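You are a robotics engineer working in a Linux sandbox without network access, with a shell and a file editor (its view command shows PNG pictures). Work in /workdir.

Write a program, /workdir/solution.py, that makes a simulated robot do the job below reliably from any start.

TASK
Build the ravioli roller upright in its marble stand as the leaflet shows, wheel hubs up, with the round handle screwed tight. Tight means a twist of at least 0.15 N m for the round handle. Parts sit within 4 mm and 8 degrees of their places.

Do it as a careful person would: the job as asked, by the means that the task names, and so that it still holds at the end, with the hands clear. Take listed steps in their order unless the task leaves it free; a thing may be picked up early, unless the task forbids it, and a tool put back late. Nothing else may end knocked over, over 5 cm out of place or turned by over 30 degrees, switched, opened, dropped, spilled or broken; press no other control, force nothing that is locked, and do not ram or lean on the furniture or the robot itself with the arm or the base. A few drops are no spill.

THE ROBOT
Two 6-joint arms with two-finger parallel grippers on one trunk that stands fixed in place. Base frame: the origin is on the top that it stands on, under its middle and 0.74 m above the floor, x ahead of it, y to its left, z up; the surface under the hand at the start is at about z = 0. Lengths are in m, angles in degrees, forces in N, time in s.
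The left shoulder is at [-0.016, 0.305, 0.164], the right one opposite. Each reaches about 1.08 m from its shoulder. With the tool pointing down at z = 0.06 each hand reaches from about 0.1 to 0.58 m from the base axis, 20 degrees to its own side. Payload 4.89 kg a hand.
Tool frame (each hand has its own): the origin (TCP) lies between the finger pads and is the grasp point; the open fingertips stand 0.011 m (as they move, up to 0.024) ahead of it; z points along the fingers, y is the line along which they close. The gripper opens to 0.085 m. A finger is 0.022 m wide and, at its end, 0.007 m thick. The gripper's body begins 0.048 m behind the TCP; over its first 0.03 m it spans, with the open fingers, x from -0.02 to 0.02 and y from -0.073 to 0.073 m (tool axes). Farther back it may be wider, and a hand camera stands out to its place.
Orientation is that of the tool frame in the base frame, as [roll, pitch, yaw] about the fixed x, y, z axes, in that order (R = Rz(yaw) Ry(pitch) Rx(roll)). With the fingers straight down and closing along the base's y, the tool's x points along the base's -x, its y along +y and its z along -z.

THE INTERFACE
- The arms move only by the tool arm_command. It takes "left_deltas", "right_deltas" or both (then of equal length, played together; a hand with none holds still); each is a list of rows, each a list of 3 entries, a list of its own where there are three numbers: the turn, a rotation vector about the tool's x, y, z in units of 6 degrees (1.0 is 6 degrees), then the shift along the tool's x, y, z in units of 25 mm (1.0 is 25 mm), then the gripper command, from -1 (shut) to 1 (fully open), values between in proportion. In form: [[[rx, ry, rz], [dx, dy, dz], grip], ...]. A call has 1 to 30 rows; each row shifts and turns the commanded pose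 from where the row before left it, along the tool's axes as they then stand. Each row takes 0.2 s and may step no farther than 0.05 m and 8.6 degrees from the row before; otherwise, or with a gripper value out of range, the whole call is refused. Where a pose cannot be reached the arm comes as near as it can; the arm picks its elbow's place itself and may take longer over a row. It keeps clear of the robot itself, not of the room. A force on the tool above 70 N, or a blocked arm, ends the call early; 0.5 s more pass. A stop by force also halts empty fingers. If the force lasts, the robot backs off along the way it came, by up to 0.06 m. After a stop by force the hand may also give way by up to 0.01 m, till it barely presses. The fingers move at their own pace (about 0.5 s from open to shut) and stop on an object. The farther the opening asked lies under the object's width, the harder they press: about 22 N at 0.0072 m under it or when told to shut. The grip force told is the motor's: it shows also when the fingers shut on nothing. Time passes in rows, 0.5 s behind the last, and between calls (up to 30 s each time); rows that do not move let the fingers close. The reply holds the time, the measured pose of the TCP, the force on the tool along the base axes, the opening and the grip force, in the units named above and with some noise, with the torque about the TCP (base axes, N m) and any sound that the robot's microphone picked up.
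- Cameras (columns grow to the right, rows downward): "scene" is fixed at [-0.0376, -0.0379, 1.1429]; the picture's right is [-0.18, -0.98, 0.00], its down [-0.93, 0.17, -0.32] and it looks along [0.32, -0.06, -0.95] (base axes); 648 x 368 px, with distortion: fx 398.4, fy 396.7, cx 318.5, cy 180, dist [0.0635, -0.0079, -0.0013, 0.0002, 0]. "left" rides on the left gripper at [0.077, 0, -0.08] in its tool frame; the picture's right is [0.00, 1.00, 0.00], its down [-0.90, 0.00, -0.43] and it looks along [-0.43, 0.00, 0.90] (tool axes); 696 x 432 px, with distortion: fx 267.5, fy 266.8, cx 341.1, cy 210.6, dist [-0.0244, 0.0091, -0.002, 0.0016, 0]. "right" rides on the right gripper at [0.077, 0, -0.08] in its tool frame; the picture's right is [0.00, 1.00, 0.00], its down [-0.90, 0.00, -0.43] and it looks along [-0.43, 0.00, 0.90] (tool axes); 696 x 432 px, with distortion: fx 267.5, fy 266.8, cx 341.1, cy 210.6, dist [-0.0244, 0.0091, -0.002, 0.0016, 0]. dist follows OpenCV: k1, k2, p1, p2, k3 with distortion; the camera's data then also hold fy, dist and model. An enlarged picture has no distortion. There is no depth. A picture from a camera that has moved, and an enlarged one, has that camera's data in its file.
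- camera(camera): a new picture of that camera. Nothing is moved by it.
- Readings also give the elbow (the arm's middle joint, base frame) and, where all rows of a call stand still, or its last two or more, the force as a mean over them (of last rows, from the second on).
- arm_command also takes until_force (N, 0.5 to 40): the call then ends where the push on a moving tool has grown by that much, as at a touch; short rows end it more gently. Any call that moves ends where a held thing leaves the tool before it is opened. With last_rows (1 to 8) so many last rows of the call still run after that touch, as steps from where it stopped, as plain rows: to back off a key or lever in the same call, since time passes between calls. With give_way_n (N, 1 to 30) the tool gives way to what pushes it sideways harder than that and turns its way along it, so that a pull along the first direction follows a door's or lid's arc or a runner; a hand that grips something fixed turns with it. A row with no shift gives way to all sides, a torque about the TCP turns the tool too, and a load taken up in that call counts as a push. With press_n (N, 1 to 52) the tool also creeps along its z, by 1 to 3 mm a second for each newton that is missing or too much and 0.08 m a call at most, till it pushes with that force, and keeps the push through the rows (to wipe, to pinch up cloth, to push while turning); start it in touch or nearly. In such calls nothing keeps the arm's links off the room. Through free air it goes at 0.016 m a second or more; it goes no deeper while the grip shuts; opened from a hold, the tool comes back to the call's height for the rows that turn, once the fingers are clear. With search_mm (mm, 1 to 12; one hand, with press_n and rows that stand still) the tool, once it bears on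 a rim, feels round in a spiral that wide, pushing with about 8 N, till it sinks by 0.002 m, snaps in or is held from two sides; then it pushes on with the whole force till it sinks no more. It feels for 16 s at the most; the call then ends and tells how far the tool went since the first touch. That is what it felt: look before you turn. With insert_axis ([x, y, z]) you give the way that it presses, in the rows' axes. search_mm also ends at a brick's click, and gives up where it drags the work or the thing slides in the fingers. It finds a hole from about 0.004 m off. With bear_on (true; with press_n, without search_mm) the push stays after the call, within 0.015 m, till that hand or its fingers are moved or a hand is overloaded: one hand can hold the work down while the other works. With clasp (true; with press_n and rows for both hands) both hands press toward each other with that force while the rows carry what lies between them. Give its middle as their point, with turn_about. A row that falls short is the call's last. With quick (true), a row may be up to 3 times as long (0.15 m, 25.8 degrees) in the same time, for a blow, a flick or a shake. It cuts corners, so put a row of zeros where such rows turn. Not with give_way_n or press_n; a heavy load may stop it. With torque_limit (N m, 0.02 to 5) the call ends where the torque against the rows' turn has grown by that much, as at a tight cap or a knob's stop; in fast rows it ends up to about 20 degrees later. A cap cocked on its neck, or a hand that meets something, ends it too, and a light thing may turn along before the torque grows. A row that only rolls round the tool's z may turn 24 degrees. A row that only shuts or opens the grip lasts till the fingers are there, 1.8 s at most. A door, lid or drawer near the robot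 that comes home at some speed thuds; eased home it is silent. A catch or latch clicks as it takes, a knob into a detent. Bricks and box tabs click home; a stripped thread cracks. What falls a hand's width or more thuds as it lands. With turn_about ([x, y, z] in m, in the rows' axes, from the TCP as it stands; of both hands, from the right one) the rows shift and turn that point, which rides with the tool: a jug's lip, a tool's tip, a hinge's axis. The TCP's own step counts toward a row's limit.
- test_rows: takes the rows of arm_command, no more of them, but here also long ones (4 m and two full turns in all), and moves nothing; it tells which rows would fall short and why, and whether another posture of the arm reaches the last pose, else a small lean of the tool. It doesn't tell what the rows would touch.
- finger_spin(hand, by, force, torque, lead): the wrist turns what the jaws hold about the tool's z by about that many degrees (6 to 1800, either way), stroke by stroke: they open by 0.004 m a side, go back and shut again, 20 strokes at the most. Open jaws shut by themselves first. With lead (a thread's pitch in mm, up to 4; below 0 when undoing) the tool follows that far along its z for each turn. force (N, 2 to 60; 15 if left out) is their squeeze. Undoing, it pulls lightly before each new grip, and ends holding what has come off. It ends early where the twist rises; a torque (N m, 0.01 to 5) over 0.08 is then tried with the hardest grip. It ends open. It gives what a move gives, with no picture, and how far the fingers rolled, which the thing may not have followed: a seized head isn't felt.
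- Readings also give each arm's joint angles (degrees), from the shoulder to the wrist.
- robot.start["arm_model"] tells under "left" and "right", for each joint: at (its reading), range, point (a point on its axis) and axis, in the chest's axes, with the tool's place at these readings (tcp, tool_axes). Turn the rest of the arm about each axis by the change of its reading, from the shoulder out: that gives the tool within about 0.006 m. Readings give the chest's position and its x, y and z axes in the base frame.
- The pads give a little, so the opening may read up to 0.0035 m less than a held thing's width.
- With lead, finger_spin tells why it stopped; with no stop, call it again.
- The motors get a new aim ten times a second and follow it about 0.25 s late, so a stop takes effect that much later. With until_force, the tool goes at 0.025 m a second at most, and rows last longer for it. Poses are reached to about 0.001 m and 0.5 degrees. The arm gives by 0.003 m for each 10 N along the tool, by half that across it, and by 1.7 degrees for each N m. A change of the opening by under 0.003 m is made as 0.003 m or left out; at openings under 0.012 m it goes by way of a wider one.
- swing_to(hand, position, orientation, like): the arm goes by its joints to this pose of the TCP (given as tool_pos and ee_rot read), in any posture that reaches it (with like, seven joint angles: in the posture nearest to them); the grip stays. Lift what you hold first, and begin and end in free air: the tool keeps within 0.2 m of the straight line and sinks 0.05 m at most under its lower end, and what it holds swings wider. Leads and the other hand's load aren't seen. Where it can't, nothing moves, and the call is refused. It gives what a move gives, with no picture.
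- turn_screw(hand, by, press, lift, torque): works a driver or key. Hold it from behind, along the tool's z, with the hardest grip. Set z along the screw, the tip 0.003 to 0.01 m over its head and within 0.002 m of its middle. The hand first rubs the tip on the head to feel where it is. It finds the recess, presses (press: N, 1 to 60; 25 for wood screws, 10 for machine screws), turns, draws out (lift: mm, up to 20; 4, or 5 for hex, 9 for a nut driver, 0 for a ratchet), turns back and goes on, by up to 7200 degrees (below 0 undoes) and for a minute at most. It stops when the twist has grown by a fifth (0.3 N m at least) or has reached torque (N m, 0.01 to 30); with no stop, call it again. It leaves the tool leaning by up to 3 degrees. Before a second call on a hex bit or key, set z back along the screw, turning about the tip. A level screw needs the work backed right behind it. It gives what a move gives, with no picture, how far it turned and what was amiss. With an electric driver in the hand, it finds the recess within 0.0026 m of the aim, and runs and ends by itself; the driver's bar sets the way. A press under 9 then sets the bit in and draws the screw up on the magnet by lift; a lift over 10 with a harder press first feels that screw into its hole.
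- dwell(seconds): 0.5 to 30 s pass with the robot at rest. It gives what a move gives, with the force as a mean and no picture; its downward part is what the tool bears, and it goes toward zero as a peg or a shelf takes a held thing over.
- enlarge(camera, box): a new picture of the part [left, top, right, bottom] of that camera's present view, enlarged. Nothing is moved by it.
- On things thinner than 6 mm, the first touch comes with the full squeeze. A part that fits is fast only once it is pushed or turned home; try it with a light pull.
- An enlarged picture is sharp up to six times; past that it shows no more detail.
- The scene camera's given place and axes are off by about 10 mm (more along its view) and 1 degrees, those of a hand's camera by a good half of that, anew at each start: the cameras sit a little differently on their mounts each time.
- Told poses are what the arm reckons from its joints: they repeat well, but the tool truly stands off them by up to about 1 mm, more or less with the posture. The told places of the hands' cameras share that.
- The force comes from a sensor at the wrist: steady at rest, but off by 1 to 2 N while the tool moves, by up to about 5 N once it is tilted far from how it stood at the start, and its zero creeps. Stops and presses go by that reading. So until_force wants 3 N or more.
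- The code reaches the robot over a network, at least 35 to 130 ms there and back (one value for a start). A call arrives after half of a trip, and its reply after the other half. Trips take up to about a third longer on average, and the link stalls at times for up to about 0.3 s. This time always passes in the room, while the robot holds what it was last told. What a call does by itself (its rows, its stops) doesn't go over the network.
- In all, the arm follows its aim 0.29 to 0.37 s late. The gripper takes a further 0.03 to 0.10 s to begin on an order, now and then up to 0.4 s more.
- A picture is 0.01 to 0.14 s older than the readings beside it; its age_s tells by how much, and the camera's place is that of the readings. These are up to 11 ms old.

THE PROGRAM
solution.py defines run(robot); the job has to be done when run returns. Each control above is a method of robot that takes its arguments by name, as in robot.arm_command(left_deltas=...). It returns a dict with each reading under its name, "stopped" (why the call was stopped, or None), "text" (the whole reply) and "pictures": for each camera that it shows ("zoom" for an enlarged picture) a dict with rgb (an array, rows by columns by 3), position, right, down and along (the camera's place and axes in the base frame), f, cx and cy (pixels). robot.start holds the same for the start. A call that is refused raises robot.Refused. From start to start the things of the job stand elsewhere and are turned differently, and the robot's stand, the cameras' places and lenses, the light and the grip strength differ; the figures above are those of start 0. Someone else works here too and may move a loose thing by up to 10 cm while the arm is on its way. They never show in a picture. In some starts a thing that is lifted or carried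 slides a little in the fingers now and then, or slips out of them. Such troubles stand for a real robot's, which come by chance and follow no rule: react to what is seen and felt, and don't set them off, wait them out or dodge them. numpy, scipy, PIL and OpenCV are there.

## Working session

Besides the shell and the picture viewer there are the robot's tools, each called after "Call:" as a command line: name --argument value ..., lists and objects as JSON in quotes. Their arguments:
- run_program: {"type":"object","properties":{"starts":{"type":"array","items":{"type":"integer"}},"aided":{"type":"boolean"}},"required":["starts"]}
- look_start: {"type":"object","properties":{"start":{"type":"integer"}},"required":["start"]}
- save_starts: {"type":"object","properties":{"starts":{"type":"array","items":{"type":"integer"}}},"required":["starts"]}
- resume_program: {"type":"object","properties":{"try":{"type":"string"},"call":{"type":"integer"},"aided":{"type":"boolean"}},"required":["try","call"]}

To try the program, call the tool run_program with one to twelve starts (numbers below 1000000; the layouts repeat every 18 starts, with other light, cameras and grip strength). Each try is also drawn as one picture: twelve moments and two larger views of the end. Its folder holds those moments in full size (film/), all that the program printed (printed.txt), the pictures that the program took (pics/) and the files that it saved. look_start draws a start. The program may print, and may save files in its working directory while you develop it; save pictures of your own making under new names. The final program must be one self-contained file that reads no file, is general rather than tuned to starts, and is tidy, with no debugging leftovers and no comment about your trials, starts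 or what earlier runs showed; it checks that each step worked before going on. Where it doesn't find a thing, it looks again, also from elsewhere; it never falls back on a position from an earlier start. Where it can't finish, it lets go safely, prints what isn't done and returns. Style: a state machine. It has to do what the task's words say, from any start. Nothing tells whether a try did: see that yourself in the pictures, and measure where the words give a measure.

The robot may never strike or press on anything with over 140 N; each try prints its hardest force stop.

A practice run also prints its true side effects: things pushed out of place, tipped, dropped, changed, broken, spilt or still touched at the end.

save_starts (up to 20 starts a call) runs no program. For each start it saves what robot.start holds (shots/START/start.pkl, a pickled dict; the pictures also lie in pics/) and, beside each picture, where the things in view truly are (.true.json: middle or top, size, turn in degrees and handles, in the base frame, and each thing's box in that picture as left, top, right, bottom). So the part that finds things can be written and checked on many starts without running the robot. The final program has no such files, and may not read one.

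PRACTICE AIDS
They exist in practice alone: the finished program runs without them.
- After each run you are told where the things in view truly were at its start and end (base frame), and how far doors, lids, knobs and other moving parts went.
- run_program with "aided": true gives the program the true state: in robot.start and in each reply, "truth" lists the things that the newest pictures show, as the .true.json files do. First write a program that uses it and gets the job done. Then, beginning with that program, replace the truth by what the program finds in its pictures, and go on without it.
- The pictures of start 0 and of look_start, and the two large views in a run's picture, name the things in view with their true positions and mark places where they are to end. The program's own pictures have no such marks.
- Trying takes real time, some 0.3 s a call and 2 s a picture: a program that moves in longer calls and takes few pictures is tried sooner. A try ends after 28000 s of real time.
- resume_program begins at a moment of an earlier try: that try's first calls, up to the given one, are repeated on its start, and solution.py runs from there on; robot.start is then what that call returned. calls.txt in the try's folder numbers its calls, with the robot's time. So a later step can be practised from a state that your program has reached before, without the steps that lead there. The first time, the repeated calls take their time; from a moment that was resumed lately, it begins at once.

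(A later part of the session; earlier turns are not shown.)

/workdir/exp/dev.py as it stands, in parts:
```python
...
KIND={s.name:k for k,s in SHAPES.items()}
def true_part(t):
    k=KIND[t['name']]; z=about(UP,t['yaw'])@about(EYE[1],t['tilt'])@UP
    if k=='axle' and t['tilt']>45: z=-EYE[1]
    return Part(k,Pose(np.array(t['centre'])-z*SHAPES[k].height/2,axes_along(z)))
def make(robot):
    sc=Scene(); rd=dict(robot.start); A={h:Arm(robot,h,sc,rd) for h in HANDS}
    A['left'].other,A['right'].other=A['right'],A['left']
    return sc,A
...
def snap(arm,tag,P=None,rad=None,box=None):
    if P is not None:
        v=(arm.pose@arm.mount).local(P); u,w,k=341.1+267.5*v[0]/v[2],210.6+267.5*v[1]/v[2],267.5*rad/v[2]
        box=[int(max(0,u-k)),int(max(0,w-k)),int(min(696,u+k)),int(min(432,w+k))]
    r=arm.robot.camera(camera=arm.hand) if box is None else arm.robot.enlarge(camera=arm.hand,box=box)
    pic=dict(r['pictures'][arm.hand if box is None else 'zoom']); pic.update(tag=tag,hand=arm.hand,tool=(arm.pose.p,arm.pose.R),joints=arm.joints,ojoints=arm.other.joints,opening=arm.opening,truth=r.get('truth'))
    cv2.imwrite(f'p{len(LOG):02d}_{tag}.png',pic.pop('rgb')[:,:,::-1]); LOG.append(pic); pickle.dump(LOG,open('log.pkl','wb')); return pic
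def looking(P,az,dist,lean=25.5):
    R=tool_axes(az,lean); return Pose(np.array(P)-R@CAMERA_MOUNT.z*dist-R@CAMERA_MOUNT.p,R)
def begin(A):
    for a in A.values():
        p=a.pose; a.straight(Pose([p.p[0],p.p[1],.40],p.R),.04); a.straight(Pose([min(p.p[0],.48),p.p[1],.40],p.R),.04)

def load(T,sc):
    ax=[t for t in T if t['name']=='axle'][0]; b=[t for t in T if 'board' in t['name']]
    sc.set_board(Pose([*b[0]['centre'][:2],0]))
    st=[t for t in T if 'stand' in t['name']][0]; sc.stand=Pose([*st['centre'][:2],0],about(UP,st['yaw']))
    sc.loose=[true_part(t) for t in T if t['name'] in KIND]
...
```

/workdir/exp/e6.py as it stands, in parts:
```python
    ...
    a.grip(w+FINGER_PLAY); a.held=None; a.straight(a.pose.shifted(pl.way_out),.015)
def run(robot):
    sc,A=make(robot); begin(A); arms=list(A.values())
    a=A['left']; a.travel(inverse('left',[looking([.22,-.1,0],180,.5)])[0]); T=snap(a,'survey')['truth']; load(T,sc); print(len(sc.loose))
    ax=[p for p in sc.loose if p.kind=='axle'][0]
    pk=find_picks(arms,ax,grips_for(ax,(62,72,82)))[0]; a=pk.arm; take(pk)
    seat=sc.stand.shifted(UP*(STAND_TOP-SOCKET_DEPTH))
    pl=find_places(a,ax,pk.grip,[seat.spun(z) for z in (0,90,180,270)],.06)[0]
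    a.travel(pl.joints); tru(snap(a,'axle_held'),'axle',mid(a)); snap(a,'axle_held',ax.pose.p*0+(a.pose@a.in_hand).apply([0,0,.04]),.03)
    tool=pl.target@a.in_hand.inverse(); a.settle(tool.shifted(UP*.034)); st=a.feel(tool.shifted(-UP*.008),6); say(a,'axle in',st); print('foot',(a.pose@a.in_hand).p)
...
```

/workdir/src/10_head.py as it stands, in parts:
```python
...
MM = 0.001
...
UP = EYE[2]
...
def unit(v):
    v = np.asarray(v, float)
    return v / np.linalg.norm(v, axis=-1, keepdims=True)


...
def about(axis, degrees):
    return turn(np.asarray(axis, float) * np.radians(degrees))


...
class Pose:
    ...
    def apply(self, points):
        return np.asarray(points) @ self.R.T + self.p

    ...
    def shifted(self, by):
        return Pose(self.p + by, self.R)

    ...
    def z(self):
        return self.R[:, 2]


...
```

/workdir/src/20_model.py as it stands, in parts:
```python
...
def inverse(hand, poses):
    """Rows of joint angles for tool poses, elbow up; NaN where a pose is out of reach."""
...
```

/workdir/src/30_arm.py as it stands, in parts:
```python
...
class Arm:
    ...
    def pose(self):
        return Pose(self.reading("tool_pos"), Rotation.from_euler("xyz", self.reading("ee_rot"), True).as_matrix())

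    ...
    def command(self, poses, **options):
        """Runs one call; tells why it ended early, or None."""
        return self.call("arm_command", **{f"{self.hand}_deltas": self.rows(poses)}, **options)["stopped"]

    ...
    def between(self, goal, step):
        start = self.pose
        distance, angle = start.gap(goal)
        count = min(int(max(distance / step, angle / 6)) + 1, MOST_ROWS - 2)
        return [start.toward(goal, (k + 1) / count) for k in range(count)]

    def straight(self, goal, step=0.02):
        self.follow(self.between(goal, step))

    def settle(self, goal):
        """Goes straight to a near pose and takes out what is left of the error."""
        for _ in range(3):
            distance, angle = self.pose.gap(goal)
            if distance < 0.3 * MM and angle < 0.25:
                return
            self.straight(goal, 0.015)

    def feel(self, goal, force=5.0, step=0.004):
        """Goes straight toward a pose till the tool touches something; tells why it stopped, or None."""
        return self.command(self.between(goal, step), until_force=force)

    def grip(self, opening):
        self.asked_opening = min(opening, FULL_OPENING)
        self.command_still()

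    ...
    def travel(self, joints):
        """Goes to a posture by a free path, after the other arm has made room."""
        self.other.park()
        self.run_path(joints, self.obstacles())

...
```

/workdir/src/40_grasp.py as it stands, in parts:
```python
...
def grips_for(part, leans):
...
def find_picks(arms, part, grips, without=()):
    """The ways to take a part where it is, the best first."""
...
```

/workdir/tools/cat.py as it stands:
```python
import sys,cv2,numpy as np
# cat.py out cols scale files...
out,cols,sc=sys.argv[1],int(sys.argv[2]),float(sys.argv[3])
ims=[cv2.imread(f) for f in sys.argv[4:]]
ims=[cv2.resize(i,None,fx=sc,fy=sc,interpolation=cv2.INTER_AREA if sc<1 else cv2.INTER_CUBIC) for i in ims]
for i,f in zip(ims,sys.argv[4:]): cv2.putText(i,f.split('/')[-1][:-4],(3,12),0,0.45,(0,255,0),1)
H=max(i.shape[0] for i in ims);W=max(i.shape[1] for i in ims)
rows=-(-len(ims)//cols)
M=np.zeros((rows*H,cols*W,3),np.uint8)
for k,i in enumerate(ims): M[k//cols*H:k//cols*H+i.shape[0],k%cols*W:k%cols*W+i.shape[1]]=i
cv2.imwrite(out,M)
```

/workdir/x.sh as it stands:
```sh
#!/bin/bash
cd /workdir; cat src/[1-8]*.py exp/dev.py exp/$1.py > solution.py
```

```bash
cd /workdir && grep -E "SETBACK|lost|shut|push|foot|truth" runs/011_start13/printed.txt | cut -c1-170 | tail -52; tail -12 runs/011_start13/calls.txt | cut -c1-300; ls runs/011_start13 | tr '\n' ' '
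```

```text
SETBACK the left arm did not get where it was sent (stopped in row 5 (left hand): the held thing left the tool; the commanded pose is now the measured one)
lost left t 59.5 pos [0.1996, 0.1468, 0.1005] F [-1.6, 0.4, -1.0] T [0.03, -0.02, -0.09] open 0.0 27.7  []
   truth wheel [0.195, 0.151, 0.019] tilt 0 yaw 128.0 diff [ 7. -3.  0.]
shut left t 72.5 pos [0.206, 0.1446, 0.0406] F [-1.0, 0.6, -0.6] T [0.02, 0.0, 0.0] open 0.0184 34.9  []
   truth wheel [0.245, -0.1, 0.295] tilt 0 yaw 173.0 diff [-0.5 -1.  -0.6]
   foot [ 0.2446 -0.1007  0.0963] want 0.0965
   truth wheel [0.245, -0.101, 0.103] tilt 0 yaw 173.0 diff [ 0. -1. -0.]
shut left t 116.2 pos [0.1183, -0.0716, 0.029] F [-0.3, 1.0, -0.2] T [-0.17, -0.04, -0.12] open 0.023 34.6  []
   truth long [0.247, -0.098, 0.304] tilt 1 yaw -22.0 diff [1.7 1.2 0.6]
   foot [ 0.2448 -0.1005  0.2476] want 0.1095
   push left t 134.3 pos [0.2356, -0.1091, 0.2767] F [0.0, 0.6, 8.7] T [-0.12, 0.01, -0.1] open 0.023 34.9  []
   foot [ 0.2449 -0.0997  0.2475] want 0.1095
   push left t 137.0 pos [0.2363, -0.1087, 0.2736] F [0.1, 0.8, -0.3] T [-0.18, 0.03, -0.1] open 0.023 34.8  []
   foot [ 0.2449 -0.0999  0.1088] want 0.1095
   truth long [0.246, -0.1, 0.124] tilt 0 yaw -22.0 diff [ 1.   0.  -0.5]
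shut left t 163.8 pos [0.2942, 0.0682, 0.0415] F [-1.2, -0.5, 0.9] T [0.08, -0.01, -0.03] open 0.0187 34.6  []
   truth wheel [0.244, -0.101, 0.294] tilt 0 yaw -48.0 diff [-0.7 -0.7 -1.1]
   foot [ 0.2452 -0.1006  0.2489] want 0.1395
   push left t 180.5 pos [0.258, -0.0965, 0.2738] F [-0.7, -0.2, -1.0] T [0.07, 0.05, 0.0] open 0.0187 34.7  []
   foot [ 0.2449 -0.1002  0.1402] want 0.1395
   truth wheel [0.245, -0.101, 0.146] tilt 0 yaw -48.0 diff [ 0. -1. -0.]
shut right t 207.9 pos [0.2299, -0.2502, 0.0377] F [2.8, 1.4, 1.9] T [-0.13, 0.04, 0.19] open 0.0248 34.5  []
   truth short [0.245, -0.1, 0.297] tilt 0 yaw 155.0 diff [ 0.5 -0.2  0.4]
   foot [ 0.2451 -0.0997  0.1518] want 0.1525
   truth short [0.245, -0.1, 0.16] tilt 0 yaw 155.0 diff [ 0.   0.  -0.5]
shut left t 248.9 pos [0.3813, 0.1197, 0.0409] F [-0.8, -0.6, -0.2] T [0.08, -0.02, -0.14] open 0.0202 35.1  []
   truth wheel [0.245, -0.1, 0.295] tilt 0 yaw -6.0 diff [ 0.3  0.2 -1.2]
   foot [ 0.2446 -0.1003  0.1688] want 0.1685
   truth wheel [0.245, -0.1, 0.174] tilt 0 yaw -6.0 diff [ 0.  0. -1.]
shut right t 290.8 pos [0.3711, -0.2808, 0.038] F [3.2, 0.3, 2.7] T [-0.27, 0.08, 0.27] open 0.0248 34.6  []
   truth short [0.245, -0.1, 0.297] tilt 1 yaw -72.0 diff [-0.1 -0.1 -0.2]
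   foot [ 0.2458 -0.1     0.1811] want 0.1815
   truth short [0.246, -0.1, 0.189] tilt 0 yaw -72.0 diff [ 1.   0.  -0.5]
shut right t 325.4 pos [0.2114, 0.0366, 0.0405] F [2.1, 0.8, 0.2] T [-0.03, 0.3, -0.18] open 0.0184 35.2  []
   truth wheel [0.245, -0.1, 0.295] tilt 2 yaw -97.0 diff [ 0.2 -1.  -0.1]
   foot [ 0.2451 -0.1007  0.1978] want 0.1975
   truth wheel [0.245, -0.101, 0.203] tilt 0 yaw -97.0 diff [ 0. -1. -1.]
shut right t 358.9 pos [0.3554, -0.1229, 0.0412] F [2.9, 0.9, 2.4] T [-0.24, 0.02, 0.25] open 0.023 34.5  []
   truth long [0.245, -0.1, 0.305] tilt 0 yaw 97.0 diff [-0.3  0.5  0.6]
   foot [ 0.2444 -0.1     0.2097] want 0.2105
   truth long [0.244, -0.1, 0.225] tilt 0 yaw 96.0 diff [-1.   0.  -0.5]
shut left t 395.7 pos [0.3819, 0.0067, 0.0411] F [-0.9, -0.3, -0.8] T [0.08, -0.01, -0.1] open 0.0202 34.7  []
   truth wheel [0.244, -0.1, 0.296] tilt 0 yaw -147.0 diff [-0.8  0.6 -0.8]
   foot [ 0.2446 -0.0997  0.2483] want 0.2405
   push left t 412.8 pos [0.2586, -0.103, 0.2737] F [-0.8, -0.5, -0.8] T [0.1, -0.01, -0.1] open 0.0202 35.3  []
   foot [ 0.2444 -0.1     0.2408] want 0.2405
   truth wheel [0.244, -0.1, 0.246] tilt 0 yaw -147.0 diff [-1.  0. -1.]
shut left t 430.0 pos [0.3101, -0.3557, 0.0757] F [0.9, -0.6, 0.7] T [0.13, 0.16, 0.03] open 0.0256 34.9  []
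   truth handle [0.245, -0.099, 0.324] tilt 0 yaw -90.0 diff [-0.3  0.6  0.5]
foot [ 0.24487099 -0.10044386  0.25938436]
   truth handle [0.245, -0.1, 0.291] tilt 0 yaw -59.0 diff [-0.7 -1.3  0.3]
   truth handle [0.246, -0.1, 0.29] tilt 0 yaw -85.0 diff [ 0.4 -0.9  0.8]
295 435.2 s enlarge
296 436.4 s arm_command
297 437.4 s arm_command
298 438.4 s arm_command
299 440.3 s arm_command
300 506.0 s finger_spin
301 506.1 s camera
302 552.7 s finger_spin
303 552.8 s camera
304 554.0 s arm_command
305 555.8 s arm_command
306 556.0 s camera
calls.txt film film.png log.pkl p00_survey.png p01_pre_axle.png p02_axle_held.png p03_axle_held.png p04_axle_in.png p05_pre_wheel.png p06_lost.png p07_pre_wheel.png p08_held_wheel.png p09_tip.png p10_on_wheel.png p11_pre_long.png p12_held_long.png p13_tip.png p14_on_long.png p15_pre_wheel.png p16_held_wheel.png p17_tip.png p18_on_wheel.png p19_pre_short.png p20_held_short.png p21_tip.png p22_on_short.png p23_pre_wheel.png p24_held_wheel.png p25_tip.png p26_on_wheel.png p27_pre_short.png p28_held_short.png p29_tip.png p30_on_short.png p31_pre_wheel.png p32_held_wheel.png p33_tip.png p34_on_wheel.png p35_pre_long.png p36_held_long.png p37_tip.png p38_on_long.png p39_pre_wheel.png p40_held_wheel.png p41_tip.png p42_on_wheel.png p43_pre_handle.png p44_held_handle.png p45_spin.png p46_spin.png p47_end.png pics printed.txt solution.py 
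```

View /workdir/runs/011_start13/film.png

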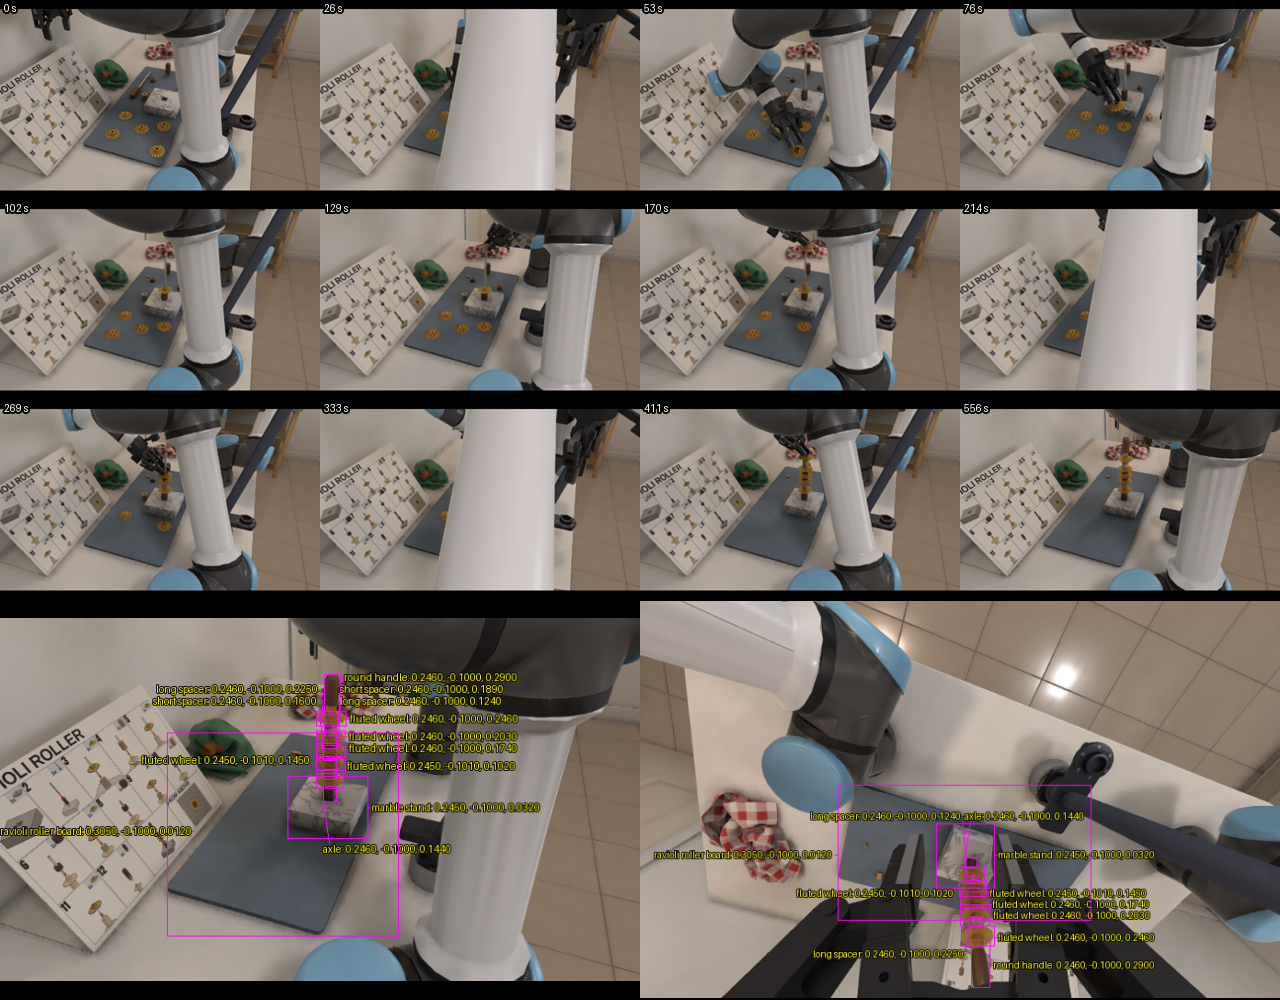

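```bash
cd /workdir
python3 - <<'E'
s=open('exp/e6.py').read()
head=s[:s.index("def run(robot):")]
open('exp/e7.py','w').write(head+'''
def truth_of(a,kind,P):
    T=[t for t in a.robot.camera(camera=a.hand)['truth'] if KIND.get(t['name'])==kind]
    return min(T,key=lambda t:np.linalg.norm(np.array(t['centre'])-P))
def run(robot):
    sc,A=make(robot); begin(A); arms=list(A.values())
    a=A['left']; a.travel(inverse('left',[looking([.22,-.1,0],180,.5)])[0]); T=snap(a,'survey')['truth']; load(T,sc)
    pk=min((pk for p in sc.loose if p.kind=='wheel' and p.pose.z[2]>.99 for pk in find_picks(arms,p,grips_for(p,(53,)))[:1]),key=lambda k:k.cost)
    a=pk.arm; a.travel(pk.joints); part=pk.part; R=pk.tool.R; fw=unit(R[:,2]*[1,1,0])
    for df,dz in [(0,0)]*5+[(-1,0),(-2,0),(1,0),(2,0),(4,0),(0,1),(0,2),(0,-1),(2,1),(4,1),(2,2)]:
        t=truth_of(a,'wheel',part.middle); part=true_part(t)
        tool=Pose(part.pose.p-R@pk.grip.in_hand.p+fw*df*MM+UP*dz*MM,R)
        a.grip(.032); a.settle(tool.shifted(UP*.02)); st=a.feel(tool); e=tool.inverse().apply(a.pose.p)*0+(a.pose.p-tool.p); a.grip(0); o=a.opening
        s2=a.command(a.between(tool.shifted(UP*.06),.012)); t2=truth_of(a,'wheel',part.middle); d=np.array(t2['centre'])-part.middle
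        print('fw',df,'dz',dz,'err fw %.1f z %.1f'%(e@fw/MM,e[2]/MM),'touch' if st else '','open',o,a.opening,'LOST' if s2 else '','moved fw %.0f z %.0f'%(d@fw/MM,d[2]/MM),'tilt',t2['tilt'],'yaw',t['yaw'],t2['yaw'])
        if not s2: a.feel(tool.shifted(UP*.0005))
        a.grip(.04); a.straight(tool.shifted(UP*.06))
''')
E
./x.sh e7
```

```text
(no output)
```

Call:
run_program --starts '[13,4]' --aided true

```text
start 13: the program ran to its end; ended at 272 s after 198 calls; force stops 0; side effects: none; picture: runs/012_start13/film.png
truly, at the start (base frame, m): marble stand middle [0.245, -0.1, 0.032], turned -90.0 degrees; axle middle [0.4, -0.22, 0.023], turned 83.0 degrees; fluted wheel middle [0.205, 0.025, 0.019], turned -90.0 degrees; fluted wheel middle [0.188, 0.154, 0.019], turned 133.0 degrees; fluted wheel middle [0.281, 0.068, 0.019], turned -56.0 degrees; short spacer middle [0.362, -0.271, 0.02], turned -88.0 degrees; fluted wheel middle [0.374, 0.131, 0.019], turned -65.0 degrees; long spacer middle [0.344, -0.116, 0.027], turned 81.0 degrees; fluted wheel middle [0.375, 0.018, 0.019], turned 168.0 degrees; round handle middle [0.31, -0.355, 0.047], turned -90.0 degrees; ravioli roller leaflet middle [0.58, 0.15, 0.133], turned -90.0 degrees; green t-shirt middle [0.583, -0.241, 0.032], its own corners (two of the hem, then the upper outer ends) [[0.504, -0.245, 0.001], [0.576, -0.237, 0.001], [0.632, -0.339, 0.001], [0.528, -0.164, 0.001]], the middle of its top edge [0.667, -0.263, 0.005], 21% lying open; ravioli roller board middle [0.305, -0.1, 0.012], turned -90.0 degrees; red tea towel middle [0.41, -0.623, 0.02], its own corners [[0.519, -0.547, 0.001], [0.466, -0.646, 0.001], [0.463, -0.658, 0.013], [0.323, -0.585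, 0.006]], 22% lying open
truly, at the end (base frame, m): marble stand middle [0.245, -0.1, 0.032], turned -90.0 degrees; axle middle [0.4, -0.22, 0.023], turned 83.0 degrees; fluted wheel middle [0.205, 0.025, 0.019], turned -90.0 degrees; long spacer middle [0.125, -0.06, 0.015], turned 0.0 degrees; fluted wheel middle [0.189, 0.15, 0.019], turned 128.0 degrees; short spacer middle [0.217, -0.25, 0.02], turned -175.0 degrees; fluted wheel middle [0.281, 0.068, 0.019], turned -56.0 degrees; short spacer middle [0.362, -0.271, 0.02], turned -88.0 degrees; fluted wheel middle [0.374, 0.131, 0.019], turned -65.0 degrees; long spacer middle [0.344, -0.116, 0.027], turned 81.0 degrees; fluted wheel middle [0.375, 0.018, 0.019], turned 168.0 degrees; round handle middle [0.31, -0.355, 0.047], turned -90.0 degrees; ravioli roller board middle [0.305, -0.1, 0.012], turned -90.0 degrees; ravioli roller leaflet middle [0.58, 0.15, 0.133], turned -90.0 degrees
fw 0 dz 0 err fw -0.1 z -0.5  open 0.0184 0.0184  moved fw 0 z 60 tilt 1 yaw 133.0 130.0
fw 0 dz 0 err fw 0.7 z -0.4  open 0.0184 0.0184  moved fw 0 z 60 tilt 0 yaw 130.0 129.0
fw 0 dz 0 err fw 0.3 z -0.1  open 0.0184 0.0184  moved fw 0 z 59 tilt 0 yaw 129.0 128.0
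fw 0 dz 0 err fw -0.4 z 0.1  open 0.0184 0.0184  moved fw 0 z 60 tilt 0 yaw 129.0 129.0
fw 0 dz 0 err fw 0.3 z -0.8  open 0.0184 0.0184  moved fw 1 z 61 tilt 0 yaw 129.0 129.0
fw -1 dz 0 err fw -0.5 z 0.2  open 0.0184 0.0184  moved fw 1 z 60 tilt 1 yaw 129.0 129.0
fw -2 dz 0 err fw 0.2 z 0.3  open 0.0184 0.0184  moved fw 1 z 59 tilt 1 yaw 129.0 129.0
fw 1 dz 0 err fw -0.1 z -0.6  open 0.0184 0.0184  moved fw 1 z 60 tilt 0 yaw 129.0 129.0
fw 2 dz 0 err fw 0.1 z 0.4  open 0.0184 0.0184  moved fw 1 z 58 tilt 1 yaw 128.0 128.0
fw 4 dz 0 err fw 0.4 z -0.3  open 0.0184 0.0184  moved fw -1 z 60 tilt 0 yaw 128.0 128.0
fw 0 dz 1 err fw 0.1 z 0.0  open 0.0184 0.0184  moved fw 0 z 60 tilt 0 yaw 128.0 128.0
fw 0 dz 2 err fw 0.2 z -0.7  open 0.0184 0.0184  moved fw 1 z 61 tilt 1 yaw 128.0 127.0
fw 0 dz -1 err fw 0.7 z 0.1  open 0.0184 0.0184  moved fw 0 z 60 tilt 0 yaw 128.0 128.0
fw 2 dz 1 err fw -0.0 z -0.2  open 0.0184 0.0184  moved fw 0 z 59 tilt 1 yaw 128.0 128.0
fw 4 dz 1 err fw 0.2 z 0.6  open 0.0184 0.0184  moved fw 0 z 59 tilt 0 yaw 128.0 128.0
fw 2 dz 2 err fw -0.5 z 0.5  open 0.0184 0.0184  moved fw 0 z 59 tilt 0 yaw 128.0 128.0

start 4: the program ran to its end; ended at 257 s after 199 calls; force stops 0; side effects: none; picture: runs/012_start4/film.png
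truly, at the start (base frame, m): marble stand middle [0.327, 0.023, 0.032], turned 70.0 degrees; axle middle [0.45, -0.07, 0.023], turned 87.0 degrees; fluted wheel middle [0.122, 0.08, 0.007], turned -74.0 degrees; long spacer middle [0.189, 0.039, 0.015], turned -72.0 degrees; fluted wheel middle [0.235, 0.296, 0.019], turned 176.0 degrees; short spacer middle [0.183, -0.049, 0.008], turned 137.0 degrees; fluted wheel middle [0.37, 0.218, 0.019], turned 164.0 degrees; short spacer middle [0.321, 0.146, 0.02], turned -175.0 degrees; fluted wheel middle [0.388, 0.303, 0.019], turned 167.0 degrees; long spacer middle [0.298, -0.13, 0.027], turned 149.0 degrees; fluted wheel middle [0.456, 0.201, 0.019], turned 117.0 degrees; round handle middle [0.356, -0.189, 0.025], turned 60.0 degrees; ravioli roller leaflet middle [0.63, 0.3, 0.133], turned -90.0 degrees; green t-shirt middle [0.633, -0.091, 0.032], its own corners (two of the hem, then the upper outer ends) [[0.554, -0.095, 0.001], [0.626, -0.087, 0.001], [0.682, -0.189, 0.001], [0.578, -0.014, 0.001]], the middle of its top edge [0.717, -0.113, 0.005], 21% lying open; red tea towel middle [0.46, -0.473, 0.02], its own corners [[0.569, -0.397, 0.001], [0.516, -0.496, 0.001], [0.513, -0.508, 0.013], [0.373, -0.435, 0.006]], 22% lying open
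truly, at the end (base frame, m): marble stand middle [0.327, 0.023, 0.032], turned 70.0 degrees; axle middle [0.45, -0.07, 0.023], turned 87.0 degrees; fluted wheel middle [0.122, 0.08, 0.007], turned -74.0 degrees; long spacer middle [0.189, 0.039, 0.015], turned -72.0 degrees; fluted wheel middle [0.244, 0.297, 0.019], turned -172.0 degrees; short spacer middle [0.183, -0.049, 0.008], turned 137.0 degrees; fluted wheel middle [0.37, 0.218, 0.019], turned 164.0 degrees; short spacer middle [0.321, 0.146, 0.02], turned -175.0 degrees; long spacer middle [0.298, -0.13, 0.027], turned 149.0 degrees; fluted wheel middle [0.456, 0.201, 0.019], turned 117.0 degrees; round handle middle [0.355, -0.186, 0.025], turned 104.0 degrees; ravioli roller board middle [0.355, 0.05, 0.012], turned -90.0 degrees; ravioli roller leaflet middle [0.63, 0.3, 0.133], turned -90.0 degrees
fw 0 dz 0 err fw -0.3 z 0.2  open 0.0188 0.0 LOST moved fw -7 z 0 tilt 0 yaw 176.0 -173.0
fw 0 dz 0 err fw 0.2 z -0.2  open 0.0184 0.0184  moved fw 0 z 60 tilt 0 yaw -173.0 -172.0
fw 0 dz 0 err fw 0.1 z 0.6  open 0.0184 0.0184  moved fw 0 z 60 tilt 0 yaw -172.0 -172.0
fw 0 dz 0 err fw -0.3 z 0.5  open 0.0184 0.0184  moved fw 0 z 59 tilt 0 yaw -173.0 -173.0
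fw 0 dz 0 err fw 0.4 z 0.1  open 0.0184 0.0184  moved fw 1 z 60 tilt 0 yaw -173.0 -173.0
fw -1 dz 0 err fw -0.1 z 0.5  open 0.0184 0.0184  moved fw 0 z 59 tilt 0 yaw -173.0 -173.0
fw -2 dz 0 err fw 0.1 z 0.5  open 0.0184 0.0184  moved fw 0 z 59 tilt 1 yaw -173.0 -173.0
fw 1 dz 0 err fw 0.5 z -0.1  open 0.0184 0.0184  moved fw 0 z 60 tilt 0 yaw -173.0 -173.0
fw 2 dz 0 err fw -1.0 z 0.1  open 0.0184 0.0184  moved fw 2 z 59 tilt 0 yaw -173.0 -173.0
fw 4 dz 0 err fw -0.2 z 0.8  open 0.0184 0.0184  moved fw 1 z 58 tilt 0 yaw -173.0 -173.0
fw 0 dz 1 err fw 0.1 z 1.0  open 0.0184 0.0184  moved fw 0 z 59 tilt 1 yaw -173.0 -172.0
fw 0 dz 2 err fw -0.7 z 0.6  open 0.0184 0.0184  moved fw 1 z 59 tilt 0 yaw -172.0 -171.0
fw 0 dz -1 err fw 0.1 z 0.2  open 0.0184 0.0184  moved fw 0 z 59 tilt 1 yaw -172.0 -172.0
fw 2 dz 1 err fw -0.5 z 0.1  open 0.0184 0.0184  moved fw 1 z 59 tilt 1 yaw -172.0 -172.0
fw 4 dz 1 err fw -0.1 z 0.1  open 0.0184 0.0184  moved fw 0 z 59 tilt 1 yaw -172.0 -172.0
fw 2 dz 2 err fw 1.0 z 0.5  open 0.0184 0.0184  moved fw -1 z 59 tilt 0 yaw -172.0 -172.0
```

```bash
cd /workdir && python3 - <<'E'
s=open('exp/e7.py').read()
head=s[:s.index("    pk=min((pk for p in sc.loose if p.kind=='wheel'")]
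open('exp/e8.py','w').write(head+'''
    for part in [p for p in sc.loose if p.kind=='wheel' and p.pose.z[2]>.99]:
      pks=find_picks(arms,part,grips_for(part,(53,)))
      if not pks: continue
      pk=pks[0]; a=pk.arm; a.grip(.085); a.travel(pk.joints)
      for sp in (0,8,-8):
        R=about(UP,sp)@pk.tool.R; fw=unit(R[:,2]*[1,1,0])
        t=truth_of(a,'wheel',part.middle); part=true_part(t)
        tool=Pose(part.pose.p-R@pk.grip.in_hand.p,R)
        a.grip(.032); a.settle(tool.shifted(UP*.02)); st=a.feel(tool); a.grip(0); o=a.opening; tr=[]
        for h in (0,.003,.006,.012,.02,.03,.045,.06):
            s2=a.command([tool.shifted(UP*h)]); t2=truth_of(a,'wheel',part.middle); d=np.array(t2['centre'])-part.middle
            tr.append('h%.0f:fw%.0f,z%.0f,t%d,o%.1f'%(h/MM,d@fw/MM,d[2]/MM,t2['tilt'],a.opening/MM))
            if s2: break
        az=np.degrees(np.arctan2(fw[1],fw[0]))
        print('o',o,a.opening,'rel yaw %.0f>%.0f'%((t['yaw']-az)%180,(t2['yaw']-az)%180),'t',t2['tilt'],tr if s2 else '')
        if not s2: a.feel(tool.shifted(UP*.0005))
        a.grip(.04); a.straight(tool.shifted(UP*.06))
''')
E
./x.sh e8
```

```text
(no output)
```

Call:
run_program --starts '[4,13]' --aided true

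```text
start 4: the program ran to its end; ended at 364 s after 411 calls; force stops 0; side effects: none; picture: runs/013_start4/film.png
truly, at the start (base frame, m): marble stand middle [0.327, 0.023, 0.032], turned 70.0 degrees; axle middle [0.45, -0.07, 0.023], turned 87.0 degrees; fluted wheel middle [0.122, 0.08, 0.007], turned -74.0 degrees; long spacer middle [0.189, 0.039, 0.015], turned -72.0 degrees; fluted wheel middle [0.235, 0.296, 0.019], turned 176.0 degrees; short spacer middle [0.183, -0.049, 0.008], turned 137.0 degrees; fluted wheel middle [0.37, 0.218, 0.019], turned 164.0 degrees; short spacer middle [0.321, 0.146, 0.02], turned -175.0 degrees; fluted wheel middle [0.388, 0.303, 0.019], turned 167.0 degrees; long spacer middle [0.298, -0.13, 0.027], turned 149.0 degrees; fluted wheel middle [0.456, 0.201, 0.019], turned 117.0 degrees; round handle middle [0.356, -0.189, 0.025], turned 60.0 degrees; ravioli roller leaflet middle [0.63, 0.3, 0.133], turned -90.0 degrees; green t-shirt middle [0.633, -0.091, 0.032], its own corners (two of the hem, then the upper outer ends) [[0.554, -0.095, 0.001], [0.626, -0.087, 0.001], [0.682, -0.189, 0.001], [0.578, -0.014, 0.001]], the middle of its top edge [0.717, -0.113, 0.005], 21% lying open; red tea towel middle [0.46, -0.473, 0.02], its own corners [[0.569, -0.397, 0.001], [0.516, -0.496, 0.001], [0.513, -0.508, 0.013], [0.373, -0.435, 0.006]], 22% lying open
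truly, at the end (base frame, m): marble stand middle [0.327, 0.023, 0.032], turned 70.0 degrees; axle middle [0.45, -0.07, 0.023], turned 87.0 degrees; fluted wheel middle [0.12, 0.079, 0.007], turned -64.0 degrees; long spacer middle [0.189, 0.039, 0.015], turned -72.0 degrees; fluted wheel middle [0.234, 0.298, 0.019], turned -168.0 degrees; short spacer middle [0.183, -0.049, 0.008], turned 137.0 degrees; fluted wheel middle [0.371, 0.222, 0.019], turned 154.0 degrees; short spacer middle [0.321, 0.146, 0.02], turned -175.0 degrees; fluted wheel middle [0.386, 0.301, 0.019], turned 155.0 degrees; long spacer middle [0.298, -0.13, 0.027], turned 149.0 degrees; fluted wheel middle [0.457, 0.205, 0.019], turned 123.0 degrees; round handle middle [0.355, -0.186, 0.025], turned 104.0 degrees; ravioli roller leaflet middle [0.63, 0.3, 0.133], turned -90.0 degrees; ravioli roller board middle [0.355, 0.05, 0.012], turned -90.0 degrees; green t-shirt middle [0.633, -0.091, 0.032], its own corners (two of the hem, then the upper outer ends) [[0.554, -0.095, 0.001], [0.626, -0.087, 0.001], [0.682, -0.189, 0.001], [0.578, -0.014, 0.001]], the middle of its top edge [0.717, -0.113, 0.005], 21% lying open
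o 0.02 0.02 rel yaw 46>46 t 0 
o 0.0196 0.0196 rel yaw 39>39 t 0 
o 0.0188 0.0188 rel yaw 54>63 t 1 
o 0.0196 0.0188 rel yaw 11>18 t 1 
o 0.0188 0.0188 rel yaw 11>20 t 0 
o 0.0196 0.0196 rel yaw 35>35 t 0 
o 0.0188 0.0188 rel yaw 29>26 t 1 
o 0.0188 0.0188 rel yaw 17>18 t 0 
o 0.0188 0.0188 rel yaw 34>27 t 1 
o 0.0188 0.0188 rel yaw 122>115 t 0 
o 0.0188 0.0188 rel yaw 108>109 t 0 
o 0.0188 0.0188 rel yaw 124>119 t 0 
o 0.0188 0.0188 rel yaw 12>19 t 0 
o 0.0196 0.0196 rel yaw 11>11 t 0 
o 0.0188 0.0188 rel yaw 28>26 t 0

start 13: the program ran to its end; ended at 381 s after 400 calls; force stops 0; side effects: none; picture: runs/013_start13/film.png
truly, at the start (base frame, m): marble stand middle [0.245, -0.1, 0.032], turned -90.0 degrees; axle middle [0.4, -0.22, 0.023], turned 83.0 degrees; fluted wheel middle [0.205, 0.025, 0.019], turned -90.0 degrees; fluted wheel middle [0.188, 0.154, 0.019], turned 133.0 degrees; fluted wheel middle [0.281, 0.068, 0.019], turned -56.0 degrees; short spacer middle [0.362, -0.271, 0.02], turned -88.0 degrees; fluted wheel middle [0.374, 0.131, 0.019], turned -65.0 degrees; long spacer middle [0.344, -0.116, 0.027], turned 81.0 degrees; fluted wheel middle [0.375, 0.018, 0.019], turned 168.0 degrees; round handle middle [0.31, -0.355, 0.047], turned -90.0 degrees; ravioli roller leaflet middle [0.58, 0.15, 0.133], turned -90.0 degrees; green t-shirt middle [0.583, -0.241, 0.032], its own corners (two of the hem, then the upper outer ends) [[0.504, -0.245, 0.001], [0.576, -0.237, 0.001], [0.632, -0.339, 0.001], [0.528, -0.164, 0.001]], the middle of its top edge [0.667, -0.263, 0.005], 21% lying open; ravioli roller board middle [0.305, -0.1, 0.012], turned -90.0 degrees; red tea towel middle [0.41, -0.623, 0.02], its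 own corners [[0.519, -0.547, 0.001], [0.466, -0.646, 0.001], [0.463, -0.658, 0.013], [0.323, -0.585, 0.006]], 22% lying open
truly, at the end (base frame, m): marble stand middle [0.245, -0.1, 0.032], turned -90.0 degrees; axle middle [0.4, -0.22, 0.023], turned 83.0 degrees; fluted wheel middle [0.203, 0.021, 0.019], turned -99.0 degrees; long spacer middle [0.125, -0.06, 0.015], turned 0.0 degrees; fluted wheel middle [0.187, 0.157, 0.019], turned 125.0 degrees; short spacer middle [0.217, -0.25, 0.02], turned -175.0 degrees; fluted wheel middle [0.283, 0.069, 0.019], turned -65.0 degrees; short spacer middle [0.362, -0.271, 0.02], turned -88.0 degrees; fluted wheel middle [0.373, 0.13, 0.019], turned -71.0 degrees; long spacer middle [0.344, -0.116, 0.027], turned 81.0 degrees; fluted wheel middle [0.375, 0.022, 0.019], turned 174.0 degrees; round handle middle [0.31, -0.355, 0.047], turned -90.0 degrees; ravioli roller board middle [0.305, -0.1, 0.012], turned -90.0 degrees; ravioli roller leaflet middle [0.58, 0.15, 0.133], turned -90.0 degrees; green t-shirt middle [0.583, -0.241, 0.032], its own corners (two of the hem, then the upper outer ends) [[0.504, -0.245, 0.001], [0.576, -0.237, 0.001], [0.632, -0.339, 0.001], [0.528, -0.164, 0.001]], the middle of its top edge [0.667, -0.263, 0.005], 21% lying open
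o 0.0187 0.0184 rel yaw 30>25 t 1 
o 0.0184 0.0184 rel yaw 16>22 t 0 
o 0.0194 0.0187 rel yaw 37>29 t 0 
o 0.0187 0.0187 rel yaw 164>161 t 1 
o 0.0187 0.0187 rel yaw 153>154 t 0 
o 0.0187 0.0187 rel yaw 170>163 t 0 
o 0.0187 0.0 rel yaw 124>115 t 0 ['h0:fw1,z0,t0,o18.7', 'h3:fw2,z1,t1,o18.7', 'h6:fw1,z5,t0,o18.7', 'h12:fw-1,z0,t0,o5.8', 'h20:fw-1,z0,t0,o0.0']
o 0.0187 0.0187 rel yaw 107>108 t 0 
o 0.0194 0.0194 rel yaw 124>123 t 1 
o 0.0202 0.0202 rel yaw 175>175 t 0 
o 0.0187 0.0187 rel yaw 163>161 t 1 
o 0.0202 0.0202 rel yaw 177>177 t 0 
o 0.0202 0.0202 rel yaw 48>48 t 0 
o 0.0202 0.0202 rel yaw 40>40 t 0 
o 0.0187 0.0187 rel yaw 53>62 t 0
```

```bash
cd /workdir
python3 tools/cat.py v/a.png 4 0.55 $(for s in 0 1 2 3 4 5 6 7 8 9 10 11 12 13 14 15; do echo shots/$s/pics/000_left.png; done)
```

```text
(no output)
```

View /workdir/v/a.png

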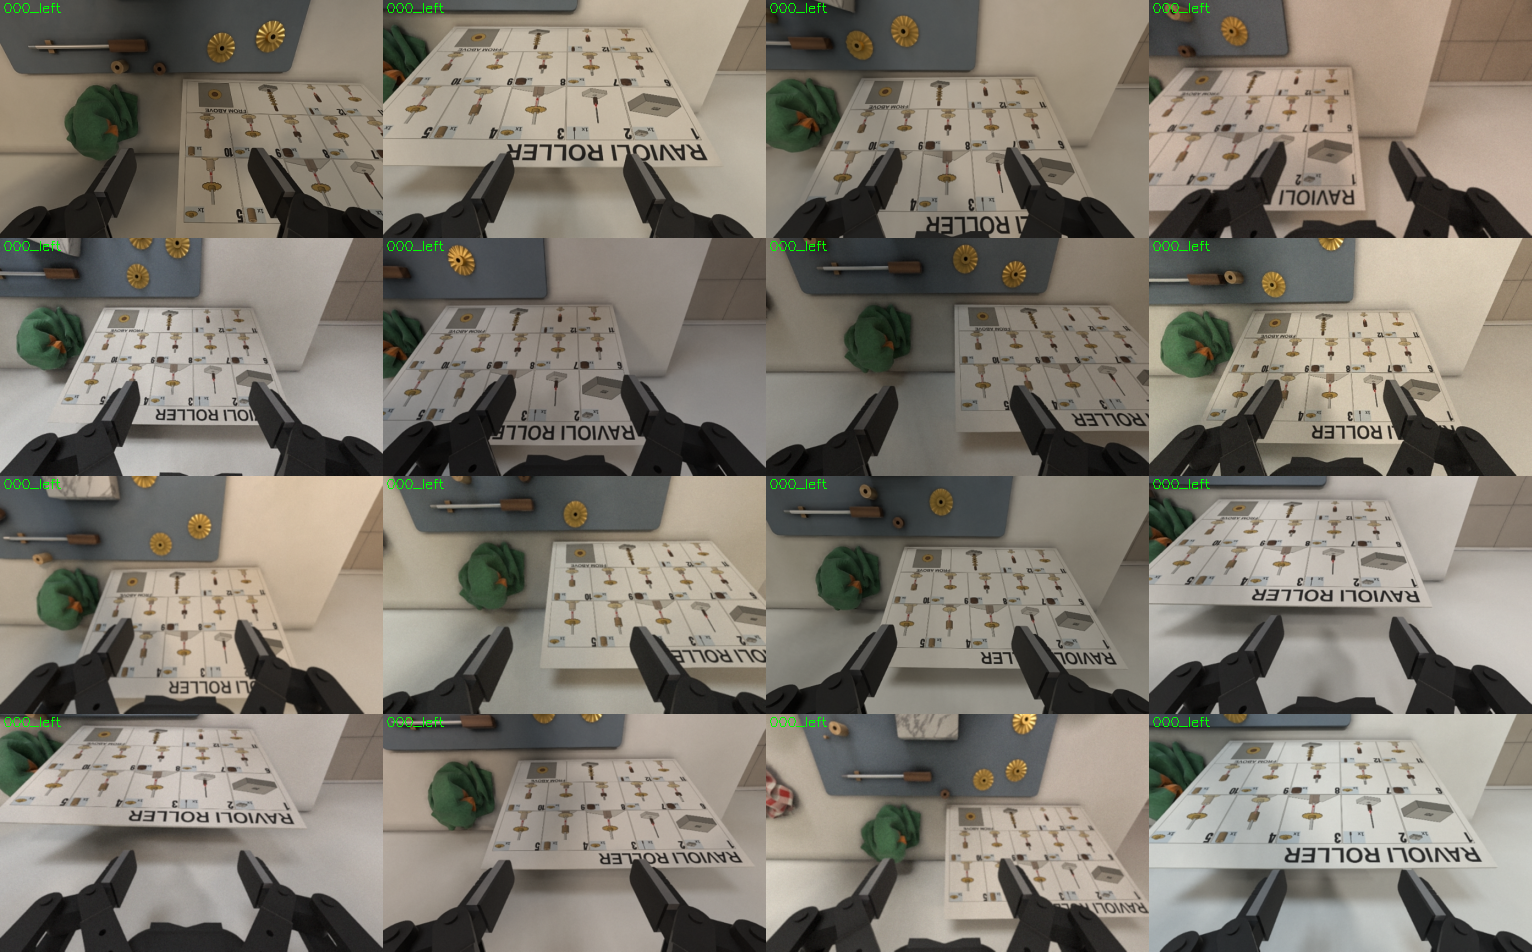

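```bash
cd /workdir && R=runs/011_start13 && python3 tools/cat.py v/a.png 4 0.55 $R/p01* $R/p03* $R/p07* $R/p08* $R/p09* $R/p11* $R/p12* $R/p19* $R/p20* $R/p40* $R/p43* $R/p44* && python3 -c "
import cv2;print(cv2.imread('$R/p08_held_wheel.png').shape)"
```

```text
(434, 696, 3)
```

View /workdir/v/a.png

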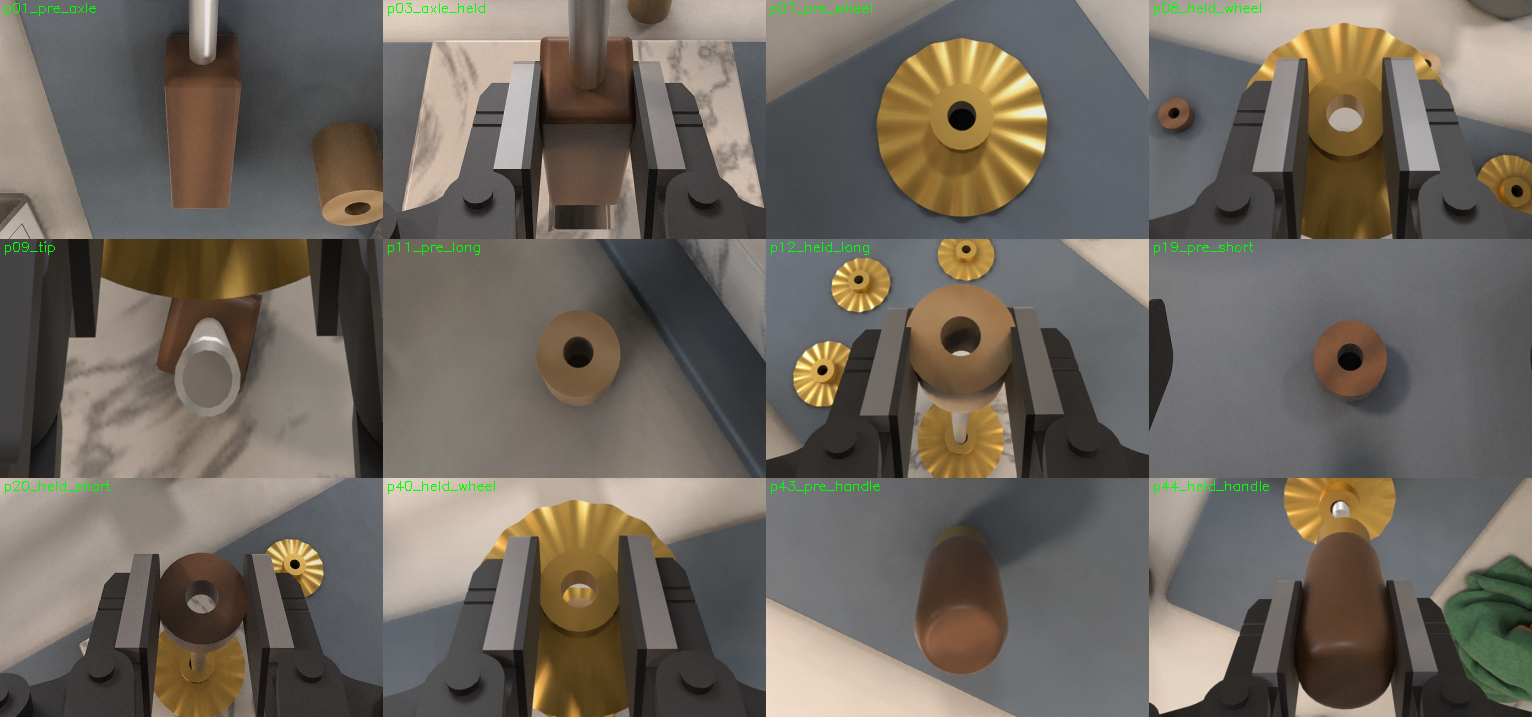

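```bash
cd /workdir && df -h . | tail -1; ls runs/006_start8 runs/006_start8/pics runs/011_start13/pics | head -40; cat runs/011_start13/pics/$(ls runs/011_start13/pics | grep json | sed -n 8p); cat > tools/warm.py <<'E'
import cv2,numpy as np,sys
out=[]
for f in sys.argv[1:]:
    im=cv2.imread(f)[:,:,::-1].astype(np.float32); L=np.log(cv2.GaussianBlur(im,(0,0),1)+6)
    br=L.min(2); w=np.median(L[br>np.percentile(br,70)],0); L-=w
    warm=L[...,0]-L[...,2]; hue=(L[...,1]-L[...,2])/np.maximum(warm,.1)
    v=cv2.applyColorMap(np.clip((warm+.5)/1.5*255,0,255).astype(np.uint8),cv2.COLORMAP_TURBO)
    h=cv2.applyColorMap(np.clip(hue*255,0,255).astype(np.uint8),cv2.COLORMAP_TURBO)*(warm>.3)[...,None]
    out.append(np.hstack([im[:,:,::-1].astype(np.uint8),v,h.astype(np.uint8)])[:432])
cv2.imwrite('v/a.png',cv2.resize(np.vstack(out),None,fx=.75,fy=.75,interpolation=cv2.INTER_AREA))
E
python3 tools/warm.py runs/006_start8/p00* runs/006_start11/p01* runs/011_start13/p00* shots/3/pics/000_left.png
```

```text
/dev/vda        252G  1.8G   80G   3% /
runs/006_start8:
calls.txt
film
film.png
log.pkl
p00_left0.png
p01_left1.png
p02_right0.png
p03_right1.png
pics
printed.txt
solution.py

runs/006_start8/pics:
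000_left.json
000_left.png
000_right.json
000_right.png
000_scene.json
000_scene.png
008_left.json
008_left.png
010_left.json
010_left.png
014_right.json
014_right.png
017_right.json
017_right.png

runs/011_start13/pics:
000_left.json
000_left.png
000_right.json
000_right.png
000_scene.json
000_scene.png
008_left.json
008_left.png
013_zoom.json
013_zoom.png
{"position": [0.3426, -0.1001, 0.2636], "right": [-0.0003, 1.0, 0.0014], "down": [0.8043, 0.0011, -0.5941], "along": [-0.5942, 0.001, -0.8043], "f": 267.5, "cx": 341.1, "cy": 210.6, "fy": 266.8, "dist": [-0.0244, 0.0091, -0.002, 0.0016, 0], "model": "radial", "age_s": 0.025}
```

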